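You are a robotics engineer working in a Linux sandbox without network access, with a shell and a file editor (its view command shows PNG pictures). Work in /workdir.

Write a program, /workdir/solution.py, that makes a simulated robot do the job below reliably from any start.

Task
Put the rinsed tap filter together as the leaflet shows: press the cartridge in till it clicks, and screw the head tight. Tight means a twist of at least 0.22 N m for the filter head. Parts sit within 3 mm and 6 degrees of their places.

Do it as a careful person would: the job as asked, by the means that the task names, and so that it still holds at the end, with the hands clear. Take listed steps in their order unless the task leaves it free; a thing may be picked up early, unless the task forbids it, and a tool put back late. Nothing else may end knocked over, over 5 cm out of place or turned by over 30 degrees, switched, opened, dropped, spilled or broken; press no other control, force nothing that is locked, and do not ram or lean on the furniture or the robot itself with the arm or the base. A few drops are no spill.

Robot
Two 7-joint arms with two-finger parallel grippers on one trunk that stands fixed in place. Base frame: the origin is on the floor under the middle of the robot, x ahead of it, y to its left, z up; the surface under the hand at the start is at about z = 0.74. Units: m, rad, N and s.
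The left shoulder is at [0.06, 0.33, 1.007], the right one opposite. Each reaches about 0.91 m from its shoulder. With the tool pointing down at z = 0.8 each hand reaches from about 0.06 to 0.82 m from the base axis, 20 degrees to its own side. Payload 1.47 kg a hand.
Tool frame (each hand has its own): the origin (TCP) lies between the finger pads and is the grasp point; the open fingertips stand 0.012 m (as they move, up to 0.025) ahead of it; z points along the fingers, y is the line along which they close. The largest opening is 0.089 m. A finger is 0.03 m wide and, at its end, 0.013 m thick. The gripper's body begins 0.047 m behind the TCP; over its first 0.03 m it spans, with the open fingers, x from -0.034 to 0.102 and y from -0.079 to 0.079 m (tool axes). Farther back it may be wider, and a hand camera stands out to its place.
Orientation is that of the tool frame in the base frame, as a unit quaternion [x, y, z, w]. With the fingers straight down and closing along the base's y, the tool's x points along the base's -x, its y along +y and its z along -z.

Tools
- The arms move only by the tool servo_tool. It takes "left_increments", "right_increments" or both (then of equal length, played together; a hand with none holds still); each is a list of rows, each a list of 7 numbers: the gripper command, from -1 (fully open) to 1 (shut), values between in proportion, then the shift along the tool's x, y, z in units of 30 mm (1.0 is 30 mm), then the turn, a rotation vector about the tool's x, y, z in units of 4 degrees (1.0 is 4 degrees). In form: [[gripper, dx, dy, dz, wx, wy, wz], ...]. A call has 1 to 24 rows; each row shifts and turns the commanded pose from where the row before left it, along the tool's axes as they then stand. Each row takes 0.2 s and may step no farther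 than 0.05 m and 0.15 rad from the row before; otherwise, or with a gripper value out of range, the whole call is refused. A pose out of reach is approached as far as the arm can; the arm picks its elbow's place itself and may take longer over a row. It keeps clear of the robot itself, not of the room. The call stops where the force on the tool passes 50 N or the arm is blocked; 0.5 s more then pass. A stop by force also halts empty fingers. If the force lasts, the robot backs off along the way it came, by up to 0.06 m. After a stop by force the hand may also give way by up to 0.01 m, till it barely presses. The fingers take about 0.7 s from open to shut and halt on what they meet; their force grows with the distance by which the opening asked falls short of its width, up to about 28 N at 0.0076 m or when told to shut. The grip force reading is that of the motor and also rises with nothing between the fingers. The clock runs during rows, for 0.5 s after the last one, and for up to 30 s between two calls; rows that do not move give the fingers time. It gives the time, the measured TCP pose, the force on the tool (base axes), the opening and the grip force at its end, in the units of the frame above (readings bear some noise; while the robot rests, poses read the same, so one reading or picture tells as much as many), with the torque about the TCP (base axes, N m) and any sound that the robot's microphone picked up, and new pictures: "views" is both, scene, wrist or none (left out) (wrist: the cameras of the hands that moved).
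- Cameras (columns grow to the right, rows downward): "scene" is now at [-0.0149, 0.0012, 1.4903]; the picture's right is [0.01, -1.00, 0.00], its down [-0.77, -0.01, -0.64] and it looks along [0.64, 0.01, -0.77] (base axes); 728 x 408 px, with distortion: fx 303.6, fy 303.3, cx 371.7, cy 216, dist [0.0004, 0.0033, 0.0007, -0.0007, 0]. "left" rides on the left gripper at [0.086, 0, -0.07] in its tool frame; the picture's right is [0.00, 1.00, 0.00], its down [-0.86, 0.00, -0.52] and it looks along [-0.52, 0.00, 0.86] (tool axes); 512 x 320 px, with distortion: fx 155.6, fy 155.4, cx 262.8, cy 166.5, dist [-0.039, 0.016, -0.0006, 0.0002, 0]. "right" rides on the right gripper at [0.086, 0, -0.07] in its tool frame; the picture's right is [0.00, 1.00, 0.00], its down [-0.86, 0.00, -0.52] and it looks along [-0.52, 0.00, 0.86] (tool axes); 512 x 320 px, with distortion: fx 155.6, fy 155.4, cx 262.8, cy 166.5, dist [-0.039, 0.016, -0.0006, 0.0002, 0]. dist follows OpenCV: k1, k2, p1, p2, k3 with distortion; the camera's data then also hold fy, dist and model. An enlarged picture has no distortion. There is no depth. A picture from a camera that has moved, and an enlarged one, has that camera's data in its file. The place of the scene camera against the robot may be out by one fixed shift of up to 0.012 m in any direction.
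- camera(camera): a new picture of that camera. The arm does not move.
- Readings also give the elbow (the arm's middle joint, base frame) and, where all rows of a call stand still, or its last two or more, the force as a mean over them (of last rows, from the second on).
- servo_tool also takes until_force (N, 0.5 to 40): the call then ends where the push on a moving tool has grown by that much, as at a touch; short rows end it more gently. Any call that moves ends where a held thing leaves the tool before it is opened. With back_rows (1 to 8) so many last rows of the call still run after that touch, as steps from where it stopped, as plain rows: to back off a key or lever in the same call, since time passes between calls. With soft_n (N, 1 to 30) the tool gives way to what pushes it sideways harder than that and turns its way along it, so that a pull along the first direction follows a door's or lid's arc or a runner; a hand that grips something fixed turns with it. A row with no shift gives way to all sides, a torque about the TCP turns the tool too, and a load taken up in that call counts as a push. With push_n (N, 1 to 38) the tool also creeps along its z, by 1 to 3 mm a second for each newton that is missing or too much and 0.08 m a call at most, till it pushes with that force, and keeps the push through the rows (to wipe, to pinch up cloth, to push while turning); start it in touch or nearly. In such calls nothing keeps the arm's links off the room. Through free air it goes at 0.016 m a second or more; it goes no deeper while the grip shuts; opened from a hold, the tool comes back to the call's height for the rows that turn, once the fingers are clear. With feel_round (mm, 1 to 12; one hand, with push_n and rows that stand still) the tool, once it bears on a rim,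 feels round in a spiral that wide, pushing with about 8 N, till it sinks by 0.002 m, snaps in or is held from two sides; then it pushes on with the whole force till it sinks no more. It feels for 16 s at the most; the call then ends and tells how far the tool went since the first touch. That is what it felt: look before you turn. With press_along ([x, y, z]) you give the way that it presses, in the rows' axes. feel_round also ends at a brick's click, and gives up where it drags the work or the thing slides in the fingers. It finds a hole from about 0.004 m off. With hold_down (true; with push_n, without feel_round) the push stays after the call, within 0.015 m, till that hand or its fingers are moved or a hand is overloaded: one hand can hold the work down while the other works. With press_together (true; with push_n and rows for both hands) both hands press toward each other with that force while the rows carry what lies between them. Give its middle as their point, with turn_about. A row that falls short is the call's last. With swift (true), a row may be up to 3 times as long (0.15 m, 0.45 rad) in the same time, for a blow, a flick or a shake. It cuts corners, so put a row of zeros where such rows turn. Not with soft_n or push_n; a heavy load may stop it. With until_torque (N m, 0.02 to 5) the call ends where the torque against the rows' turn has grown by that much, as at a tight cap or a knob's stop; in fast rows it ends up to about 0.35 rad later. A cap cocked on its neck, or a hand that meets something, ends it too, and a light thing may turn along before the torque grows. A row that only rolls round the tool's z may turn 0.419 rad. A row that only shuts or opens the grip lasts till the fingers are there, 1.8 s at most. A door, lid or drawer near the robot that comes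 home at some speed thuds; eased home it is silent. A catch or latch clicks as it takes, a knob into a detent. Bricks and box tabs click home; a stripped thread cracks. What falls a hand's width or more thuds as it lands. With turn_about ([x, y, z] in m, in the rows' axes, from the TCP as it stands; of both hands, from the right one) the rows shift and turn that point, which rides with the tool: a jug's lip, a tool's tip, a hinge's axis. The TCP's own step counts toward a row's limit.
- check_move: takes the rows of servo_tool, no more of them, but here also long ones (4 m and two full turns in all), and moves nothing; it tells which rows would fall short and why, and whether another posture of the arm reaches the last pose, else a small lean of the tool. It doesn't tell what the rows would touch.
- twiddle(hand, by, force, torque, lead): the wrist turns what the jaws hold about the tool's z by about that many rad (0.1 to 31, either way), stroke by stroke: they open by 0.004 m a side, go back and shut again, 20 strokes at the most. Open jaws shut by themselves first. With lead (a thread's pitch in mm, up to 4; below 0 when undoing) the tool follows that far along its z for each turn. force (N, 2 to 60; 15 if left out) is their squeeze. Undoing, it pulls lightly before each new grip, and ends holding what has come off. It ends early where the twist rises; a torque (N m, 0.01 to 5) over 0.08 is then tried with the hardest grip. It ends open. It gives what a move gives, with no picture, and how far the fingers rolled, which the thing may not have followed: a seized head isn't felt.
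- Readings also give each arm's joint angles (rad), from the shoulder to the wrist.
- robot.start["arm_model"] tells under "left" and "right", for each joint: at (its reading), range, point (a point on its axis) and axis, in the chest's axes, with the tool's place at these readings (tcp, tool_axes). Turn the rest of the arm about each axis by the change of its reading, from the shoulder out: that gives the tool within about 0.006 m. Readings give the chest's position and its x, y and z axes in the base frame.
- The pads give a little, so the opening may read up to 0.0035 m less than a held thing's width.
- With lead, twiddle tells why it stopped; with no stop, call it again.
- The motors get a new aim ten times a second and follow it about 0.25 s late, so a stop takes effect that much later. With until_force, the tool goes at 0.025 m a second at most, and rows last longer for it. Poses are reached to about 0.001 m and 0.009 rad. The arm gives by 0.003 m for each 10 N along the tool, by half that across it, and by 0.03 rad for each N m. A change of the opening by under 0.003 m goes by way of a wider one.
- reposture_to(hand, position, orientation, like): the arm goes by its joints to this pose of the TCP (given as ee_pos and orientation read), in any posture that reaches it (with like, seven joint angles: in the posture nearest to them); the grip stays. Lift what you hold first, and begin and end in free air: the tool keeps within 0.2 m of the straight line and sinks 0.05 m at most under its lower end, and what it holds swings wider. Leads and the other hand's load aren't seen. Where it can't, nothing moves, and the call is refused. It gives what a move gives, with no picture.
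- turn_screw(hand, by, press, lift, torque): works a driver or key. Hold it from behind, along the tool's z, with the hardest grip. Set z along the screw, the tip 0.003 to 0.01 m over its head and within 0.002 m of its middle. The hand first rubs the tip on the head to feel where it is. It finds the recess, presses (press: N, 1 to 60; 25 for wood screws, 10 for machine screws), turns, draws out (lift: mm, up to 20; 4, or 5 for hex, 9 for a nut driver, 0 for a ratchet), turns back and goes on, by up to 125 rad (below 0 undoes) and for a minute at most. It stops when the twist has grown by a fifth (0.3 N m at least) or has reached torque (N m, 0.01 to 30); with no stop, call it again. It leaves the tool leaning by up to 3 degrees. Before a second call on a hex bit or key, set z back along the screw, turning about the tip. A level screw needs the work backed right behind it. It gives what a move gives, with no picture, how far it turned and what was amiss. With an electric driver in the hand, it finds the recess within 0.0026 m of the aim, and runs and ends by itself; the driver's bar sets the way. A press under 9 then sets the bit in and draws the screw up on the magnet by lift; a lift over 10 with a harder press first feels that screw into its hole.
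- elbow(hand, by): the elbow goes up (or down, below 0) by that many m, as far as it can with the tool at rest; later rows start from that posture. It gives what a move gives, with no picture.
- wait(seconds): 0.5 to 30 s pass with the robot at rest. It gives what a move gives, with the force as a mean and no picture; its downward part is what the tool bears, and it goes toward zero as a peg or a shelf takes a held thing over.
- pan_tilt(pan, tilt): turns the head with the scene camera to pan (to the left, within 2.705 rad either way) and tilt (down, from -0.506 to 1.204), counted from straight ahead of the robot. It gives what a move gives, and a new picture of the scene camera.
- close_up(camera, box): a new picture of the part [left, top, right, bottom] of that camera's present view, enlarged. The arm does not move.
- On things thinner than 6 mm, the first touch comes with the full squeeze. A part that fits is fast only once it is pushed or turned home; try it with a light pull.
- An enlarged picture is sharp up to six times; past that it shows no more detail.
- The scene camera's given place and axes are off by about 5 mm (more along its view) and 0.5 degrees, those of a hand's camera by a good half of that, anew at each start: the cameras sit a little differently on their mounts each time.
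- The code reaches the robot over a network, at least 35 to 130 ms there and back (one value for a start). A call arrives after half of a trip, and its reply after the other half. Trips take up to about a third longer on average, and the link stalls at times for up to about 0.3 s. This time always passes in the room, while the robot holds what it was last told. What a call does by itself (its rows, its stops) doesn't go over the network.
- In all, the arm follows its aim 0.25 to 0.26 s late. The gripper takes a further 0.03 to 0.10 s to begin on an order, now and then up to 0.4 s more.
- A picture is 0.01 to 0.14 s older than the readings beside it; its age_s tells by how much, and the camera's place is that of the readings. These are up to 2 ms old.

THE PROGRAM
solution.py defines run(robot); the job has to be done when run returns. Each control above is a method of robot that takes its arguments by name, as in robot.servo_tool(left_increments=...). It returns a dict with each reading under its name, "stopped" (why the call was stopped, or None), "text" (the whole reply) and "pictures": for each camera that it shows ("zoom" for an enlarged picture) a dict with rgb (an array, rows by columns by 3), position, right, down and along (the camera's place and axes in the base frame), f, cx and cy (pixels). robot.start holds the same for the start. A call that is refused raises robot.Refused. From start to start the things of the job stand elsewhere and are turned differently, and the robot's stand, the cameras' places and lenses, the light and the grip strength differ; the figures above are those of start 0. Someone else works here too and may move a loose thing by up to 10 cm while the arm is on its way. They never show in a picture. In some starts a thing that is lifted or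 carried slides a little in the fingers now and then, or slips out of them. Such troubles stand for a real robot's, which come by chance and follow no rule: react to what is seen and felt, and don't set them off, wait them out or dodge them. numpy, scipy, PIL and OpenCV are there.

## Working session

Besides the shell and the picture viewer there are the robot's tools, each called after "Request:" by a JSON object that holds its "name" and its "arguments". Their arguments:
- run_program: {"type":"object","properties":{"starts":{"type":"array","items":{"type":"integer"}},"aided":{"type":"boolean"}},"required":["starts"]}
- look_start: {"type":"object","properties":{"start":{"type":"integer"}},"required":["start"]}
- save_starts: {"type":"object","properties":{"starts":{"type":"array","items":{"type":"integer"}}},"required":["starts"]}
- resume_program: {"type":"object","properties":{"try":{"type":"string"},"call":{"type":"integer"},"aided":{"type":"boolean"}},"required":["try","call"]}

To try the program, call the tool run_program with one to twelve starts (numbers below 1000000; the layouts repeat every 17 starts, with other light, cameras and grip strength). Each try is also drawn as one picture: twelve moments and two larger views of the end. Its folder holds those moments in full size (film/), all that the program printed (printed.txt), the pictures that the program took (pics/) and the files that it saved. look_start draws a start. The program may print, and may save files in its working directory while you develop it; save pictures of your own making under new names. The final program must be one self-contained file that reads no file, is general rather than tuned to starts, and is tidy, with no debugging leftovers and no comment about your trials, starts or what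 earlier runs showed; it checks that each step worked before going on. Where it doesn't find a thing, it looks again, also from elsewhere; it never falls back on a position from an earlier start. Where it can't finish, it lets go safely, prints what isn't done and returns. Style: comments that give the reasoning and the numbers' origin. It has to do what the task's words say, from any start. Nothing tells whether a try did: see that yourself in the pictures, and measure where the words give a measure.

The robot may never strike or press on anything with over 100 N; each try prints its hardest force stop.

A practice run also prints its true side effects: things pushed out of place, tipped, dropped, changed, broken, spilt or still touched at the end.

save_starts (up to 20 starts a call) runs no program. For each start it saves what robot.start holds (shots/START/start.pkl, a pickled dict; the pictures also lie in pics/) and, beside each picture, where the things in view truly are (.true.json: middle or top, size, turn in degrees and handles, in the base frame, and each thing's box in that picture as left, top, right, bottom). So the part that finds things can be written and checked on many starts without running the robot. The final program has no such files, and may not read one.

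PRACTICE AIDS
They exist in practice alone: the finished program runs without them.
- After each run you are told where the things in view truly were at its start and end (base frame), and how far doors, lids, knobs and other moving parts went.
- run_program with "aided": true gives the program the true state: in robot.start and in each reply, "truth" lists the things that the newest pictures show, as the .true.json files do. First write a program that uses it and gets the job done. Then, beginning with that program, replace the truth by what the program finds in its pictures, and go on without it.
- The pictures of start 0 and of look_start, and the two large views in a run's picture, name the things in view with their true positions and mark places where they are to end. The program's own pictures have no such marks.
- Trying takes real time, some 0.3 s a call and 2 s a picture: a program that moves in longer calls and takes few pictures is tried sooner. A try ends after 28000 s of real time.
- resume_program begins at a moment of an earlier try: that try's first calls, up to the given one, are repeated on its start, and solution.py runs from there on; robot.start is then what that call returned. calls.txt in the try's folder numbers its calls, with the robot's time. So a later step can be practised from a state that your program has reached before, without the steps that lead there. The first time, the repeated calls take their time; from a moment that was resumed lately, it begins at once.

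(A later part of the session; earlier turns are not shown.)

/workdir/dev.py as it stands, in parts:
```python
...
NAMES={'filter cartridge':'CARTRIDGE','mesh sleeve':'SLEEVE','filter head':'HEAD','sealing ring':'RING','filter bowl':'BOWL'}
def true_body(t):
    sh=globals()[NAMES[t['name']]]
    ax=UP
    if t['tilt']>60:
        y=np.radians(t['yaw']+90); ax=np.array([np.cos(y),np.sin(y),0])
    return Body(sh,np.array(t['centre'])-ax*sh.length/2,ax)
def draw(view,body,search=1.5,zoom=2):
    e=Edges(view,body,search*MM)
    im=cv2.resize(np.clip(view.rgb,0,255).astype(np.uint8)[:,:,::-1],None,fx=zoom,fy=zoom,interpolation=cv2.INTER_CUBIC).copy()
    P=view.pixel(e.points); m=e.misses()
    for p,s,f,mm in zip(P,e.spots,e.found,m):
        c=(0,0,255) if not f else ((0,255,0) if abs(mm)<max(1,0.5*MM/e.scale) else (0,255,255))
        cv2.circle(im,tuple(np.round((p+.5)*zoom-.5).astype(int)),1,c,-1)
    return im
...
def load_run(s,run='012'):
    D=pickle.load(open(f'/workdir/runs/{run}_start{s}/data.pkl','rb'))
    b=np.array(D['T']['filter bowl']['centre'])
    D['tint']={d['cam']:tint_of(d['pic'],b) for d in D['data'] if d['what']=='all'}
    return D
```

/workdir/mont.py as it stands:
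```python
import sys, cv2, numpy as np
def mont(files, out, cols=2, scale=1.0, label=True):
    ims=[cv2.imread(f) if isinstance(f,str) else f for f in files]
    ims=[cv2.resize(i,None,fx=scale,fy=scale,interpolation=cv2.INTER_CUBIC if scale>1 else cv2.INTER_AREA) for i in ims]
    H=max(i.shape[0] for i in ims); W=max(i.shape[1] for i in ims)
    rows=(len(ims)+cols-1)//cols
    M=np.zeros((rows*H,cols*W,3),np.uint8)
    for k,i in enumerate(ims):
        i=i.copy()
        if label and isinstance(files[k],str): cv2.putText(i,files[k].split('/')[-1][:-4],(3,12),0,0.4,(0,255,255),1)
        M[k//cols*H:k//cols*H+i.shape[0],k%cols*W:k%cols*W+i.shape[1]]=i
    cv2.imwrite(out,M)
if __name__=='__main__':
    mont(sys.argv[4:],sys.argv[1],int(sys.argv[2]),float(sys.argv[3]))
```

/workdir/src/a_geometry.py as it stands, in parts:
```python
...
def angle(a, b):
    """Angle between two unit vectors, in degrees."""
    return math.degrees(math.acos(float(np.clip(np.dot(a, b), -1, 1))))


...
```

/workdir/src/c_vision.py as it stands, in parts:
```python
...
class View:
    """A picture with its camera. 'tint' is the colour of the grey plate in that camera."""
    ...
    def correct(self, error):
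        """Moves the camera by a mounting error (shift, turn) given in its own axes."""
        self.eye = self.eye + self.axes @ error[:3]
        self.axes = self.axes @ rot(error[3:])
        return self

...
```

```bash
cd /workdir; cat > dims2.py <<'EOF'
from dims import *
from mont import mont
import sys
G={k:[] for k in NAMES}
for s in (0,1,2,3,6,8,14):
    D=load_run(s)
    for cam in ('right','left'):
        if cam not in D['tint']: continue
        vs=[View(d['pic'],D['tint'][cam]) for d in D['data'] if d['cam']==cam and d['what']=='bowl']
        b0=true_body(D['T']['filter bowl'])
        b,q,err=fit(b0,vs,(8,6,4,3,1.5,1),trust=(5*MM,0.001),mount=True)
        for n in NAMES:
            vs=[View(d['pic'],D['tint'][cam]).correct(err) for d in D['data'] if d['cam']==cam and d['what']==n]
            if vs:
                t=true_body(D['T'][n]); bb,q,_=fit(t,vs,(6,4,3,2))
                G[n].append([vs,bb,t,s]); print(s,cam,n,round(q,2),(bb.middle-t.middle)*1000,round(angle(bb.axis,t.axis),1))
pickle.dump(G,open('G.pkl','wb'))
mont([draw(G[n][k][0][0],G[n][k][1],zoom=1.4) for n in list(NAMES)[:4] for k in (0,3)],'pics/a.png',2)
EOF
python3 dims2.py
```

```text
0 right mesh sleeve 0.62 [ 0.41  0.7  -0.39] 0.2
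0 right filter head 0.57 [ 0.49  0.18 -4.21] 1.9
0 right sealing ring 0.94 [0.41 0.44 0.02] 0.5
0 left filter cartridge 0.86 [-0.64 -0.62 -2.31] 0.7
1 right filter cartridge 0.92 [-0.18  0.87 -0.29] 0.2
1 right sealing ring 0.89 [-0.14  0.69 -0.62] 0.7
2 right filter cartridge 0.8 [ 1.78 -0.   -1.71] 0.5
2 right filter head 0.57 [ 1.34  0.24 -4.13] 12.7
2 right sealing ring 0.91 [ 0.69 -0.13 -0.61] 0.9
2 left mesh sleeve 0.83 [-1.25 -0.1  -1.23] 0.1
3 right filter cartridge 0.9 [-0.81 -0.8  -1.83] 0.3
3 right filter head 0.52 [-0.83 -1.01 -5.64] 2.6
3 right sealing ring 0.89 [-0.98 -0.9  -2.15] 0.8
3 left mesh sleeve 0.83 [ 0.42  0.58 -1.05] 0.2
6 right mesh sleeve 0.83 [ 0.21 -0.54 -0.45] 0.6
6 right sealing ring 0.88 [-0.27 -0.88 -0.15] 0.4
6 left filter cartridge 0.89 [-0.22  1.01  0.03] 0.2
6 left filter head 0.42 [ 0.31  1.17 -3.71] 2.9
8 right filter cartridge 0.92 [-0.31  0.4  -0.66] 0.3
8 right mesh sleeve 0.85 [ 0.05 -0.07 -1.13] 0.5
8 right filter head 0.46 [-0.11  0.43 -3.82] 1.9
8 right sealing ring 0.91 [-0.85  0.37 -0.46] 0.9
14 right filter cartridge 0.85 [-0.55 -0.53 -0.54] 0.1
14 right filter head 0.56 [-1.13 -0.49 -4.81] 2.3
14 right sealing ring 0.91 [-0.73 -0.33 -0.68] 0.8
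14 left mesh sleeve 0.84 [ 1.05  0.82 -2.82] 0.4
```

View /workdir/pics/a.png

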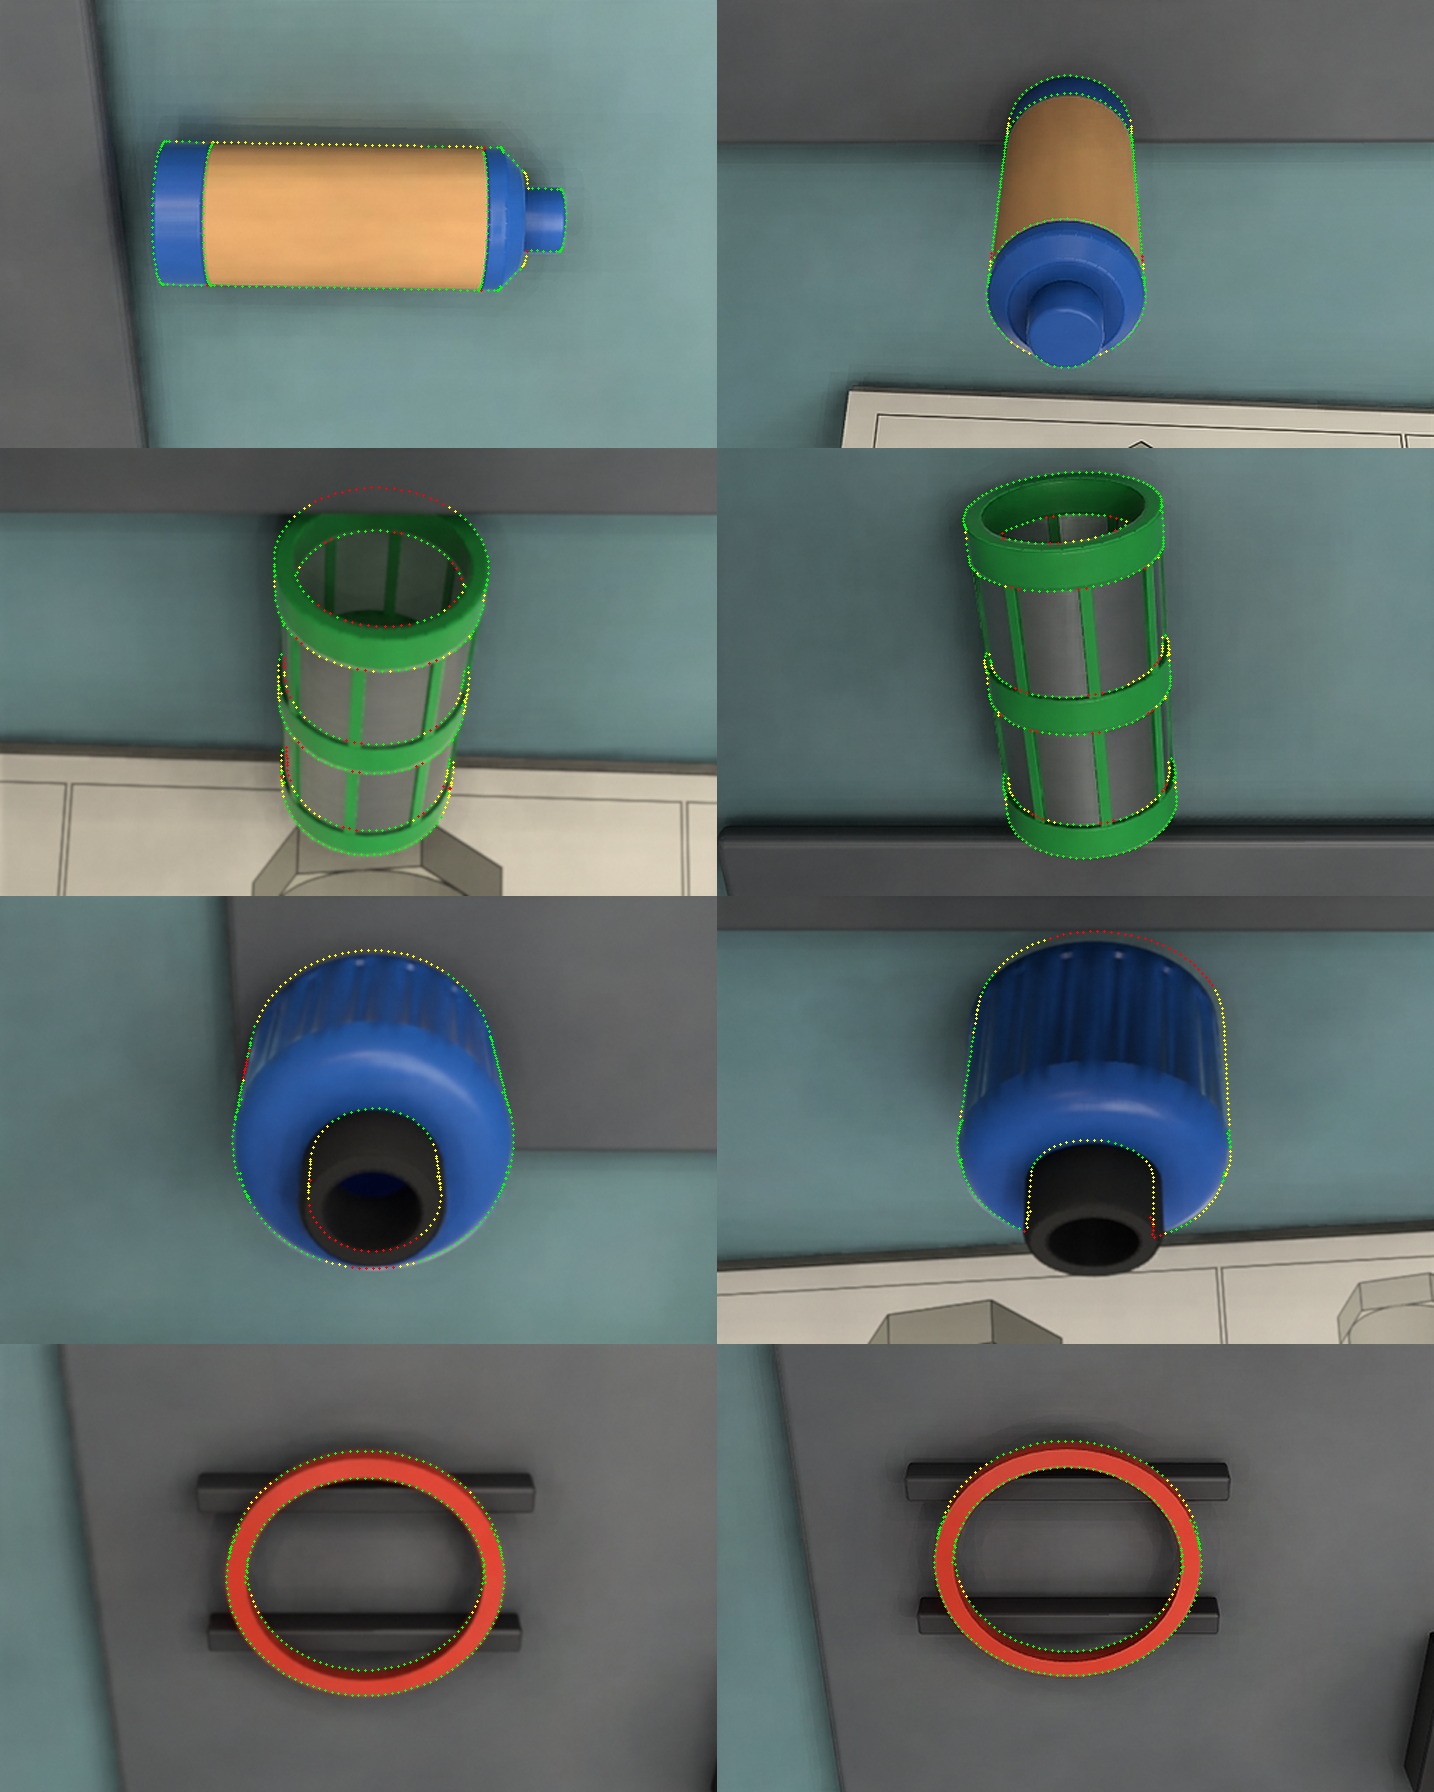

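```bash
cd /workdir && ls && ls src && cat src/a_geometry.py src/b_shapes.py src/c_vision.py
```

```text
G.pkl
base.py
dev.py
dims.py
dims2.py
mont.py
pics
probe1.py
probe10.py
probe2.py
probe3.py
probe4.py
probe5.py
probe6.py
probe7.py
probe8.py
probe9.py
runs
shots
solution.py
src
start0
t1.py
t2.py
util.py
a_geometry.py
b_shapes.py
c_vision.py
import itertools
import math

import cv2
import numpy as np
from scipy.spatial.transform import Rotation

MM = 0.001
UP = np.array([0.0, 0.0, 1.0])


# ---------------------------------------------------------------- geometry

def unit(v):
    v = np.asarray(v, float)
    return v / np.linalg.norm(v, axis=-1, keepdims=True)


def rot(rotvec):
    return Rotation.from_rotvec(rotvec).as_matrix()


def rotvec(matrix):
    return Rotation.from_matrix(matrix).as_rotvec()


def angle(a, b):
    """Angle between two unit vectors, in degrees."""
    return math.degrees(math.acos(float(np.clip(np.dot(a, b), -1, 1))))


def swing(a, b):
    """The shortest rotation that takes the unit vector a to b."""
    across = np.cross(a, b)
    size = np.linalg.norm(across)
    return rot(across / size * math.atan2(size, np.dot(a, b))) if size > 1e-9 else np.eye(3)


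def frame_of(axis, toward=None):
    """Axes (as columns) whose z is the given axis and whose x leans to 'toward'."""
    if toward is None or np.linalg.norm(np.cross(axis, toward)) < 1e-6:
        toward = np.eye(3)[np.argmin(np.abs(axis))]
    y = unit(np.cross(axis, toward))
    return np.column_stack([np.cross(y, axis), y, axis])


def ramp(x, low, high):
    return np.clip((x - low) / (high - low), 0, 1)


# ---------------------------------------------------------------- the parts

class Shape:
    """A body of revolution. The outline runs round its half section, counter-clockwise:
    (radius, height over the foot, colour of the stretch that begins there), in mm."""

    def __init__(self, name, colour, outline, two_way=False):
        self.name, self.colour, self.two_way = name, colour, two_way
        self.corners = np.array([c[:2] for c in outline]) * MM
        self.next = np.roll(self.corners, -1, axis=0)
        self.colours = np.array([c[2] for c in outline] + ['air'])
        self.radius, self.length = self.corners.max(axis=0)
        run = unit(self.next - self.corners)
        self.normals = np.column_stack([run[:, 1], -run[:, 0]])

    def hit(self, eye, rays):
        """Distance and colour at which each unit ray first meets the shape (its own axes)."""
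        # A stretch is the cone  n_r * r + n_z * z = k; squared, that is quadratic along a ray.
        n_r, n_z = self.normals.T
        k = (self.normals * self.corners).sum(axis=1) - n_z * eye[2]
        dz = rays[:, 2:] * n_z
        a = n_r ** 2 * (rays[:, :2] ** 2).sum(axis=1, keepdims=True) - dz ** 2
        b = n_r ** 2 * (rays[:, :2] @ eye[:2])[:, None] + k * dz
        c = n_r ** 2 * (eye[:2] @ eye[:2]) - k ** 2
        flat = np.abs(n_r) < 1e-9
        run = self.next - self.corners
        best = np.full(a.shape, np.inf)
        with np.errstate(all='ignore'):
            root = np.where(flat, 0, np.sqrt(b * b - a * c))
            for t in ((-b - root) / a, (-b + root) / a):
                r = np.hypot(eye[0] + t * rays[:, :1], eye[1] + t * rays[:, 1:2]) - self.corners[:, 0]
                z = eye[2] + t * rays[:, 2:] - self.corners[:, 1]
                share = (r * run[:, 0] + z * run[:, 1]) / (run ** 2).sum(axis=1)
                met = (t > 0) & (share >= 0) & (share <= 1) & (np.abs(r * n_r + z * n_z) < 1e-6)
                best = np.where(met & (t < best), t, best)
        distance = best.min(axis=1)
        return distance, self.colours[np.where(np.isfinite(distance), best.argmin(axis=1), -1)]

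    def contours(self, eye, spacing):
        """Points and tangents of the corner circles and side outlines that an eye in the x-z
        plane can see."""
        points, tangents = [], []
        outward = unit(self.normals + np.roll(self.normals, 1, axis=0))
        lift = 0.03 * MM    # off the surface, so that a point does not hide itself
        for (r, z), end, normal, out in zip(self.corners, self.next, self.normals, outward):
            if r > 0:
                turn = np.linspace(0, 2 * np.pi, int(2 * np.pi * r / spacing) + 4, endpoint=False)
                cos, sin = np.cos(turn), np.sin(turn)
                r1, z1 = (r, z) + lift * out
                points.append(np.column_stack([r1 * cos, r1 * sin, z1 + 0 * cos]))
                tangents.append(np.column_stack([-sin, cos, 0 * cos]))
            if normal[0] > 0.1:
                cos = (r + normal[1] / normal[0] * (z - eye[2])) / max(eye[0], 1e-9)
                if abs(cos) < 1:
                    run = end - (r, z)
                    count = int(np.hypot(*run) / spacing) + 1
                    line = (r, z) + lift * normal + (np.arange(count)[:, None] + 0.5) / count * run
                    for sin in (math.sqrt(1 - cos ** 2), -math.sqrt(1 - cos ** 2)):
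                        spread = np.array([[cos, sin, 0], [0, 0, 1]])
                        points.append(line @ spread)
                        tangents.append(np.tile(unit(run @ spread), (count, 1)))
        points, tangents = np.vstack(points), np.vstack(tangents)
        reach = np.linalg.norm(points - eye, axis=1)
        seen = self.hit(eye, (points - eye) / reach[:, None])[0] > reach
        return points[seen], tangents[seen]


# Outlines as measured in close-ups. 'mixed' surfaces (the sleeve's ribs and gauze, the bowl's
# hexagon, dark bores) have no colour to rely on.
BOWL = Shape('bowl', 'white', [
    (0, 0, 'mixed'), (31, 0, 'mixed'), (31, 12, 'mixed'), (27, 12.1, 'mixed'), (27, 18, 'bright'),
    (27, 50, 'bright'), (23.3, 50, 'bright'), (23.3, 64, 'bright'), (20.4, 64, 'shade'), (20.4, 6, 'shade'),
    (0, 6, 'shade')])
CARTRIDGE = Shape('cartridge', 'orange', [
    (0, 10, 'mixed'), (6.5, 10, 'mixed'), (6.5, 0, 'blue'), (15, 0, 'blue'), (15, 10, 'orange'), (15, 66, 'blue'),
    (15, 70, 'blue'), (10, 75, 'blue'), (6.5, 75, 'blue'), (6.5, 83, 'blue'), (0, 83, 'mixed')])
SLEEVE = Shape('sleeve', 'green', [
    (16, 0, 'green'), (19.3, 0, 'green'), (19.3, 8, 'green'), (18, 8, 'mixed'), (18, 32, 'green'),
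    (19.3, 32, 'green'), (19.3, 40, 'green'), (18, 40, 'mixed'), (18, 64, 'green'), (19.3, 64, 'green'),
    (19.3, 72, 'green'), (16, 72, 'green'), (16, 64, 'mixed'), (16, 8, 'green')], two_way=True)
RING = Shape('ring', 'red', [
    (24.5, 0, 'red'), (28.3, 0, 'red'), (28.3, 4, 'red'), (24.5, 4, 'red')], two_way=True)
HEAD = Shape('head', 'blue', [
    (24, 0, 'blue'), (28.4, 0, 'blue'), (28.4, 38, 'blue'), (27, 42, 'blue'), (23, 44, 'blue'), (12.5, 44, 'black'),
    (12.5, 56, 'black'), (8, 56, 'black'), (8, 44, 'mixed'), (0, 44, 'mixed'), (0, 40, 'blue'), (24, 40, 'blue')])


class Body:
    """A shape at a place: the middle of its foot, and its axis from foot to top."""

    def __init__(self, shape, foot, axis=UP):
        self.shape, self.foot, self.axis = shape, np.array(foot, float), unit(axis)

    def at(self, height):
        return self.foot + height * self.axis

    @property
    def middle(self):
        return self.at(self.shape.length / 2)

    @property
    def lowest(self):
        r, z = self.shape.corners.T
        return self.foot[2] + np.min(z * self.axis[2] - r * np.hypot(*self.axis[:2]))

    def moved(self, turn, shift):
        return Body(self.shape, turn @ self.foot + shift, turn @ self.axis)

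    def reversed(self):
        return Body(self.shape, self.at(self.shape.length), -self.axis)

    def hit(self, eye, rays):
        axes = frame_of(self.axis)
        return self.shape.hit((eye - self.foot) @ axes, rays @ axes)


# ---------------------------------------------------------------- pictures

class View:
    """A picture with its camera. 'tint' is the colour of the grey plate in that camera."""

    def __init__(self, picture, tint=(1, 1, 1)):
        self.rgb = picture['rgb'].astype(np.float32) / np.float32(tint)
        self.size = np.array(self.rgb.shape[1::-1])
        self.eye = np.array(picture['position'], float)
        self.axes = Rotation.from_matrix(
            np.column_stack([picture['right'], picture['down'], picture['along']])).as_matrix()
        self.focal = np.array([picture['f'], picture.get('fy', picture['f'])])
        self.centre = np.array([picture['cx'], picture['cy']])
        self.dist = picture.get('dist')
        self.blockers = []      # things that may stand between this camera and a part
        self._scores = {}

    def correct(self, error):
        """Moves the camera by a mounting error (shift, turn) given in its own axes."""
        self.eye = self.eye + self.axes @ error[:3]
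        self.axes = self.axes @ rot(error[3:])
        return self

    def depth(self, points):
        return (points - self.eye) @ self.axes[:, 2]

    def pixel(self, points, error=None):
        local = (points - self.eye) @ self.axes
        if error is not None:
            local = (local - error[:3]) @ rot(error[3:])
        xy = local[..., :2] / np.maximum(local[..., 2:], 1e-3)
        if self.dist is not None:
            k1, k2, p1, p2, k3 = self.dist
            x, y = xy[..., 0], xy[..., 1]
            r2 = x * x + y * y
            gain = 1 + r2 * (k1 + r2 * (k2 + r2 * k3))
            xy = np.stack([x * gain + 2 * p1 * x * y + p2 * (r2 + 2 * x * x),
                           y * gain + 2 * p2 * x * y + p1 * (r2 + 2 * y * y)], axis=-1)
        return self.centre + self.focal * xy

    def rays(self, pixels):
        xy = (pixels - self.centre) / self.focal
        if self.dist is not None:
            xy = cv2.undistortPoints(xy.reshape(-1, 1, 2), np.eye(3), np.array(self.dist)).reshape(-1, 2)
        return unit(np.column_stack([xy, np.ones(len(xy))]) @ self.axes.T)

    def inside(self, pixels, margin=0):
        return np.all((pixels >= margin) & (pixels <= self.size - 1 - margin), axis=-1)

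    def score(self, colour):
        """How much each pixel looks like the colour, 0 to 1."""
        if colour not in self._scores:
            # Logs of colour ratios do not depend on shading; the offset calms dark pixels.
            red, green, blue = np.moveaxis(np.log(cv2.GaussianBlur(self.rgb, (0, 0), 0.7) + 8), -1, 0)
            warm, cool, light = red - green, blue - green, (red + green + blue) / 3
            if colour == 'blue':
                score = ramp(cool, 0.15, 0.4)
            elif colour == 'green':
                score = ramp(np.minimum(-warm, -cool), 0.1, 0.35)
            elif colour == 'red':
                score = ramp(warm, 0.35, 0.7) * ramp(cool, -0.6, -0.4)
            elif colour == 'orange':
                score = ramp(np.minimum(1.4 * warm, -cool), 0.12, 0.28) * ramp(-warm, -0.65, -0.45)
            elif colour == 'bright':
                score = light / 0.3     # only its steps count
            else:
                neutral = ramp(-np.hypot(warm, cool), -0.24, -0.14)
                usual = np.median(light)
                score = neutral * (ramp(light - usual, 0.05, 0.3) if colour == 'white'
                                   else ramp(usual - light, 0.25, 0.5))
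            self._scores[colour] = score.astype(np.float32)
        return self._scores[colour]

    def blocked(self, points):
        reach = np.linalg.norm(points - self.eye, axis=1)
        rays = (points - self.eye) / reach[:, None]
        hidden = np.zeros(len(points), bool)
        for thing in self.blockers:
            hidden |= thing.hit(self.eye, rays)[0] < reach - 0.7 * MM
        return hidden


def sample(image, pixels):
    """Bilinear look-up at an array of pixel places of any shape."""
    flat = pixels.reshape(-1, 2).astype(np.float32)
    padded = np.resize(flat, (len(flat) // 1024 + 1, 1024, 2))
    values = cv2.remap(image, padded, None, cv2.INTER_LINEAR, borderMode=cv2.BORDER_REPLICATE)
    return values.reshape(-1, *image.shape[2:])[:len(flat)].reshape(*pixels.shape[:-1], *image.shape[2:])


class Edges:
    """The colour edges that a body should show in a view, paired with the edges that are there."""

    def __init__(self, view, body, search):
        axes = frame_of(body.axis, view.eye - body.foot)
        eye = (view.eye - body.foot) @ axes
        self.view = view
        self.scale = max(view.depth(body.middle), 0.03) / view.focal[0]     # metres a pixel
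        local, tangents = body.shape.contours(eye, max(1.5 * MM, 2 * self.scale))
        points = body.foot + local @ axes.T
        pixels = view.pixel(points)
        along = unit(view.pixel(points + 0.1 * MM * tangents @ axes.T) - pixels + 1e-9)
        normals = np.column_stack([-along[:, 1], along[:, 0]])

        # Keep the contours that have a sure colour on one side and another on the far side,
        # with the normal pointing away from the sure colour.
        step = max(0.8, 0.6 * MM / self.scale)
        sides = [body.shape.hit(eye, view.rays(pixels + s * step * normals) @ axes)[1] for s in (-1, 1)]
        vague = ('air', 'mixed', 'black', 'shade')
        swap = np.isin(sides[0], vague)
        colours = np.where(swap, sides[1], sides[0])
        normals[swap] *= -1
        keep = (sides[0] != sides[1]) & ~np.isin(colours, vague) & view.inside(pixels, 4)
        if body.shape is BOWL:
            keep &= (sides[0] != 'mixed') & (sides[1] != 'mixed')
        for s in (-1.5, 1.5):
            keep &= ~view.blocked(points + s * MM * normals @ view.axes[:, :2].T)
        points, pixels, normals, colours = points[keep], pixels[keep], normals[keep], colours[keep]
        self.sure = ((sides[0] != 'mixed') & (sides[1] != 'mixed'))[keep]

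        # Along each normal, take the nearest place where that colour ends.
        span = int(np.clip(search / self.scale, 3, 60))
        width = 3 if self.scale < 0.6 * MM else 2
        offsets = np.arange(-span - width, span + width + 1)
        lines = pixels[:, None] + offsets[:, None] * normals[:, None]
        profile = np.zeros(lines.shape[:2])
        for colour in np.unique(colours):
            profile[colours == colour] = sample(view.score(colour), lines[colours == colour])
        total = np.cumsum(np.pad(profile, ((0, 0), (1, 0))), axis=1)
        at = np.arange(width, len(offsets) - width)
        drop = (total[:, at] - total[:, at - width] - total[:, at + width + 1] + total[:, at + 1]) / width
        best = np.argmax(np.minimum(drop, 0.9) * (1 - 0.35 * np.abs(offsets[at]) / span), axis=1)
        self.found = drop[np.arange(len(best)), best] > 0.45
        spots = pixels + offsets[at][best, None] * normals

        # To a fraction of a pixel: where the colour is halfway between that of the two sides.
        fine = np.arange(-width - 1, width + 1.1, 0.5)
        for _ in range(2):
            rgb = sample(view.rgb, spots[:, None] + fine[:, None] * normals[:, None])
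            near, far = rgb[:, :2].mean(axis=1), rgb[:, -2:].mean(axis=1)
            change = np.abs(np.einsum('nkc,nc->nk', np.diff(rgb, axis=1), near - far)) ** 2 + 1e-6
            middle = change @ (fine[1:] + fine[:-1]) / 2 / change.sum(axis=1)
            spots = spots + middle[:, None] * normals
        self.points, self.spots, self.normals = points, spots, normals

    def misses(self, points=None, error=None):
        """How far each model edge is from the edge found, in pixels."""
        pixels = self.view.pixel(self.points if points is None else points, error)
        return ((pixels - self.spots) * self.normals).sum(axis=1)


def fit(body, views, searches=(6, 3, 1.5, 1), trust=(20 * MM, 0.5), mount=False):
    """Moves the body until its edges lie on those in the views. 'searches' are the distances (mm)
    searched in successive rounds, 'trust' the spread allowed to the given place and axis. With
    'mount', the cameras' common mounting error is fitted too, and the views are corrected by it.
    Returns the body, the share of its edges that were found in place, and that error."""
    first, error = body, np.zeros(6)
    # The hand cameras sit within about 3 mm and 0.3 degrees of their given places.
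    spread = np.concatenate([np.full(3, trust[0]), np.full(2, trust[1])] + [np.full(3, 3 * MM), np.full(3, 0.006)] * mount)
    for search in searches:
        edges = [Edges(view, body, search * MM) for view in views]
        found = np.concatenate([e.found for e in edges])
        if found.sum() < 12:
            return body, 0.0, error
        tolerance = np.concatenate([np.full(len(e.found), max(0.5, 0.2 * search * MM / e.scale)) for e in edges])
        pivot, across = body.middle, frame_of(body.axis)[:, :2]

        def misses(x):
            turn = rot(across @ x[3:5])
            return np.concatenate([e.misses((e.points - pivot) @ turn.T + pivot + x[:3], x[5:] if mount else None)
                                   for e in edges])

        drift = np.concatenate([pivot - first.middle, np.cross(first.axis, body.axis) @ across, error[:6 * mount]])
        x = np.zeros(len(spread))
        slope = np.column_stack([(misses(1e-5 * unit_step) - misses(x)) / 1e-5 for unit_step in np.eye(len(x))])
        for round_ in range(6):
            miss = misses(x)
            # Cauchy weights; neighbouring edges err alike, so ten count as one against the prior.
            weight = found / (1 + (miss / (tolerance * max(1, 3 - round_))) ** 2) / tolerance ** 2 / 10
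            x = x - np.linalg.solve(slope.T @ (slope * weight[:, None]) + np.diag(spread ** -2.0),
                                    slope.T @ (weight * miss) + (x + drift) / spread ** 2)
        turn = rot(across @ x[3:5])
        body = body.moved(turn, pivot + x[:3] - turn @ pivot)
        if mount:
            error = error + x[5:]
            for view in views:
                view.correct(x[5:])
    limit = np.concatenate([np.full(len(e.found), max(1.0, 0.5 * MM / e.scale)) for e in edges])
    sure = np.concatenate([e.sure for e in edges])
    if mount:
        x[5:] = 0
    good = found & (np.abs(misses(x)) < limit)
    return body, good[sure].sum() / max(sure.sum(), 20), error
```

```bash
cd /workdir && cat base.py dev.py dims.py dims2.py util.py mont.py
```

```text
import numpy as np, cv2, math
from scipy.spatial.transform import Rotation as Rot

def DOWN(yaw=0.0):
    return Rot.from_euler('z', yaw).as_matrix() @ np.diag([-1., 1., -1.])

class Bot:
    def __init__(s, robot):
        s.r = robot; s.last = robot.start; s.grip = {'left': -1., 'right': -1.}
        s.cmd = {h: s.pose(h) for h in ('left', 'right')}
    def pose(s, h):
        return np.array(s.last[h + '_ee_pos']), Rot.from_quat(s.last[h + '_orientation']).as_matrix()
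    def call(s, name, **k):
        out = getattr(s.r, name)(**k)
        if 'left_ee_pos' in out or 'right_ee_pos' in out:
            d = dict(s.last); d.update(out); s.last = d
        return out
    def rows(s, h, p1, R1, step=0.04, ang=0.12, p0=None, R0=None):
        p0, R0 = s.cmd[h]
        rv = Rot.from_matrix(R0.T @ R1).as_rotvec()
        n = max(1, math.ceil(np.linalg.norm(p1 - p0) / step), math.ceil(np.linalg.norm(rv) / ang))
        out = []
        for i in range(n):
            R = R0 @ Rot.from_rotvec(rv * i / n).as_matrix()
            out.append([s.grip[h], *(R.T @ (p1 - p0) / n / 0.03), *(np.degrees(rv / n) / 4)])
        return [[float(x) for x in r] for r in out]
    def move(s, h, p, R=None, step=0.04, ang=0.12, **k):
        if R is None: R = s.cmd[h][1]
        rows = s.rows(h, np.array(p, float), R, step, ang)
        for i in range(0, len(rows), 24):
            out = s.call('servo_tool', **{h + '_increments': rows[i:i + 24]}, **k)
            if out['stopped']: break
        s.cmd[h] = s.pose(h) if out['stopped'] else (np.array(p, float), R)
        return out
    def settle(s, h, p, tol=0.0005, n=6):
        for i in range(n):
            e = np.array(p) - s.pose(h)[0]
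            if np.linalg.norm(e[:2]) < tol: break
            s.move(h, s.cmd[h][0] + 0.6 * e)
        s.cmd[h] = (np.array(p, float), s.cmd[h][1])

def project(pic, P):
    d = np.asarray(P, float) - pic['position']
    x = d @ pic['right'] / (d @ pic['along']); y = d @ pic['down'] / (d @ pic['along'])
    if pic.get('dist') is not None:
        k1, k2, p1, p2, k3 = pic['dist']; r2 = x * x + y * y
        f = 1 + k1 * r2 + k2 * r2 ** 2 + k3 * r2 ** 3
        x, y = x * f + 2 * p1 * x * y + p2 * (r2 + 2 * x * x), y * f + p1 * (r2 + 2 * y * y) + 2 * p2 * x * y
    return np.stack([pic['cx'] + pic['f'] * x, pic['cy'] + pic.get('fy', pic['f']) * y], -1)

CAM_P = np.array([0.086, 0, -0.07])
CAM_A = np.array([-0.517, 0, 0.856])
def zoom_at(b, cam, pic, P, half):
    u, v = project(pic, P)
    H, W = pic['rgb'].shape[:2]
    hh = half * H / W
    u = np.clip(u, half, W - half); v = np.clip(v, hh, H - hh)
    return b.call('close_up', camera=cam, box=[int(u - half), int(v - hh), int(u + half), int(v + hh)])['pictures']['zoom']
def look(b, h, P, R, dist, half=60, along=CAM_A):
    P = np.array(P, float)
    b.move(h, P - R @ (CAM_P + dist * np.array(along)), R)
    pic = b.call('camera', camera=h)['pictures'][h]
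    return zoom_at(b, h, pic, P, half)
def tiltR(yaw, tilt):
    return DOWN(yaw) @ Rot.from_euler('y', tilt).as_matrix()
def grip(b, h, opening, n=1, **k):
    g = float(np.clip(1 - 2 * opening / 0.089, -1, 1)); b.grip[h] = g
    return b.call('servo_tool', **{h + '_increments': [[g, 0, 0, 0, 0, 0, 0]] * n}, **k)
def brief(b, h, tag, o=None):
    L = b.last
    extra = ''
    if o is not None:
        keys = ('time', 'left_', 'right_', 'chest', 'head pan', 'left joints', 'right joints')
        extra = ' | '.join(l for l in o['text'].split('\n') if not l.startswith(keys))
        pass
    print(tag, L['time'], L[h + '_ee_pos'], L[h + '_orientation'], 'F', L[h + '_force'], 'M', L[h + '_moment'], L[h + '_opening'], L[h + '_grip_force'], extra)
def truth(b, name=None):
    o = b.call('camera', camera='scene')
    T = {t['name']: t for t in o['truth']}
    if name: print('   TRUE', T.get(name))
    return T
import pickle, glob
exec(''.join(open(f).read() for f in sorted(glob.glob('/workdir/src/[a-c]_*.py'))))
NAMES={'filter cartridge':'CARTRIDGE','mesh sleeve':'SLEEVE','filter head':'HEAD','sealing ring':'RING','filter bowl':'BOWL'}
def true_body(t):
    sh=globals()[NAMES[t['name']]]
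    ax=UP
    if t['tilt']>60:
        y=np.radians(t['yaw']+90); ax=np.array([np.cos(y),np.sin(y),0])
    return Body(sh,np.array(t['centre'])-ax*sh.length/2,ax)
def draw(view,body,search=1.5,zoom=2):
    e=Edges(view,body,search*MM)
    im=cv2.resize(np.clip(view.rgb,0,255).astype(np.uint8)[:,:,::-1],None,fx=zoom,fy=zoom,interpolation=cv2.INTER_CUBIC).copy()
    P=view.pixel(e.points); m=e.misses()
    for p,s,f,mm in zip(P,e.spots,e.found,m):
        c=(0,0,255) if not f else ((0,255,0) if abs(mm)<max(1,0.5*MM/e.scale) else (0,255,255))
        cv2.circle(im,tuple(np.round((p+.5)*zoom-.5).astype(int)),1,c,-1)
    return im
def tint_of(pic,bowl):
    v=View(pic); g=np.mgrid[-0.1:0.1:0.01,-0.17:0.17:0.01].reshape(2,-1).T
    px=v.pixel(np.c_[g+bowl[:2],np.full(len(g),0.75)]); px=px[v.inside(px)]
    c=sample(v.rgb,px); c=np.median(c/c[:,1:2],axis=0); return c
def load_run(s,run='012'):
    D=pickle.load(open(f'/workdir/runs/{run}_start{s}/data.pkl','rb'))
    b=np.array(D['T']['filter bowl']['centre'])
    D['tint']={d['cam']:tint_of(d['pic'],b) for d in D['data'] if d['what']=='all'}
    return D
from dev import *
import dev
from scipy.optimize import least_squares
from scipy.sparse import lil_matrix
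np.set_printoptions(precision=2,suppress=True,linewidth=160)
def rebuild(sh,corners):
    sh.__init__(sh.name,sh.colour,[(c[0]*1000,c[1]*1000,k) for c,k in zip(corners,sh.colours)],sh.two_way)
def joint(shape,groups,params,mount,rounds=3):
    """groups: list of [views, body]; params: list of (name,[(corner,coord),..])"""
    for it in range(rounds):
        rows=[];rhs=[];n=len(params); per=11 if mount else 5
        A=[];B=[];W=[]
        N=n+per*len(groups); H=np.zeros((N,N)); g=np.zeros(N); allm=[]
        for gi,G in enumerate(groups):
            views,body=G
            body,q,_=fit(body,views,(2,1),trust=(20*MM,0.002 if mount else 0.5),mount=mount); G[1]=body
            across=frame_of(body.axis)[:,:2]
            for v in views:
                e=Edges(v,body,1.5*MM)
                if len(e.points)==0: continue
                d=e.points-body.foot; z=d@body.axis; rad=d-z[:,None]*body.axis; r=np.linalg.norm(rad,axis=1); rad/=r[:,None]
                run=shape.next-shape.corners; rel=np.stack([r,z],1)[:,None]-shape.corners
                sh=np.clip((rel*run).sum(2)/(run**2).sum(1),0,1); k=np.linalg.norm(rel-sh[...,None]*run,axis=2).argmin(1); sh=sh[np.arange(len(k)),k]
                m0=e.misses(); J=np.zeros((len(m0),N)); h=1e-5
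                for pi,(nm,lst) in enumerate(params):
                    dc=np.zeros_like(shape.corners)
                    for c,co in lst: dc[c,co]=h
                    dd=dc[k]*(1-sh[:,None])+np.roll(dc,-1,0)[k]*sh[:,None]
                    J[:,pi]=(e.misses(e.points+dd[:,:1]*rad+dd[:,1:]*body.axis)-m0)/h
                for j in range(per):
                    x=np.zeros(11); x[j]=h
                    J[:,n+per*gi+j]=(e.misses((e.points-body.middle)@rot(across@x[3:5]).T+body.middle+x[:3],x[5:])-m0)/h
                w=e.found/(1+(m0/1.0)**2)
                H+=J.T@(J*w[:,None]); g+=J.T@(w*m0); allm.append(m0[e.found])
            if mount:
                for j,s in zip(range(3,11),[1e-3,1e-3]+[3e-3]*3+[6e-3]*3): H[n+per*gi+j,n+per*gi+j]+=1/s**2
        H+=np.eye(N)*1e2
        for pi in range(n): H[pi,pi]+=1/0.002**2
        x=-np.linalg.solve(H,g); sd=np.sqrt(np.diag(np.linalg.inv(H)))
        C=shape.corners.copy()
        for pi,(nm,lst) in enumerate(params):
            for c,co in lst: C[c,co]+=x[pi]
        rebuild(shape,C)
        m=np.concatenate(allm)
        print(shape.name,'mad',round(float(np.median(np.abs(m))),3),{nm:f'{C[lst[0]]*1000:.2f}+-{sd[pi]*1000:.2f}' for pi,(nm,lst) in enumerate(params)})
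if __name__=='__main__':
    groups=[];keys=[]
    for s in (0,1,2,3,6,8,14):
        D=load_run(s)
        for cam in ('right','left'):
            if cam not in D['tint']: continue
            vs=[View(d['pic'],D['tint'][cam]) for d in D['data'] if d['cam']==cam and d['what']=='bowl']
            b0=true_body(D['T']['filter bowl'])
            b,q,err=fit(b0,vs,(8,6,4,3,1.5),trust=(5*MM,0.001),mount=True)
            groups.append([vs,b]); keys.append((s,cam,b0))
    joint(BOWL,groups,[('rb',[(3,0),(4,0),(5,0)]),('zs',[(5,1),(6,1)]),('rn',[(6,0),(7,0)]),('ri',[(8,0),(9,0)])],True,4)
    for (vs,b),(s,cam,b0) in zip(groups,keys):
        print(s,cam,(b.at(0.064)-b0.at(0.064))*1000,[round(float(np.median(np.abs(x.misses()[x.found]))),2) for x in [Edges(v,b,1*MM) for v in vs]])
from dims import *
from mont import mont
import sys
G={k:[] for k in NAMES}
for s in (0,1,2,3,6,8,14):
    D=load_run(s)
    for cam in ('right','left'):
        if cam not in D['tint']: continue
        vs=[View(d['pic'],D['tint'][cam]) for d in D['data'] if d['cam']==cam and d['what']=='bowl']
        b0=true_body(D['T']['filter bowl'])
        b,q,err=fit(b0,vs,(8,6,4,3,1.5,1),trust=(5*MM,0.001),mount=True)
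        for n in NAMES:
            vs=[View(d['pic'],D['tint'][cam]).correct(err) for d in D['data'] if d['cam']==cam and d['what']==n]
            if vs:
                t=true_body(D['T'][n]); bb,q,_=fit(t,vs,(6,4,3,2))
                G[n].append([vs,bb,t,s]); print(s,cam,n,round(q,2),(bb.middle-t.middle)*1000,round(angle(bb.axis,t.axis),1))
pickle.dump(G,open('G.pkl','wb'))
mont([draw(G[n][k][0][0],G[n][k][1],zoom=1.4) for n in list(NAMES)[:4] for k in (0,3)],'pics/a.png',2)
import json, cv2, numpy as np
def load(path):
    path=path[:-4] if path.endswith('.png') else path
    d=json.load(open(path+'.json'))
    p={k:(np.array(v) if isinstance(v,list) else v) for k,v in d.items()}
    p['rgb']=cv2.imread(path+'.png')[:,:,::-1].copy()
    return p
import sys, cv2, numpy as np
def mont(files, out, cols=2, scale=1.0, label=True):
    ims=[cv2.imread(f) if isinstance(f,str) else f for f in files]
    ims=[cv2.resize(i,None,fx=scale,fy=scale,interpolation=cv2.INTER_CUBIC if scale>1 else cv2.INTER_AREA) for i in ims]
    H=max(i.shape[0] for i in ims); W=max(i.shape[1] for i in ims)
    rows=(len(ims)+cols-1)//cols
    M=np.zeros((rows*H,cols*W,3),np.uint8)
    for k,i in enumerate(ims):
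        i=i.copy()
        if label and isinstance(files[k],str): cv2.putText(i,files[k].split('/')[-1][:-4],(3,12),0,0.4,(0,255,255),1)
        M[k//cols*H:k//cols*H+i.shape[0],k%cols*W:k%cols*W+i.shape[1]]=i
    cv2.imwrite(out,M)
if __name__=='__main__':
    mont(sys.argv[4:],sys.argv[1],int(sys.argv[2]),float(sys.argv[3]))
```

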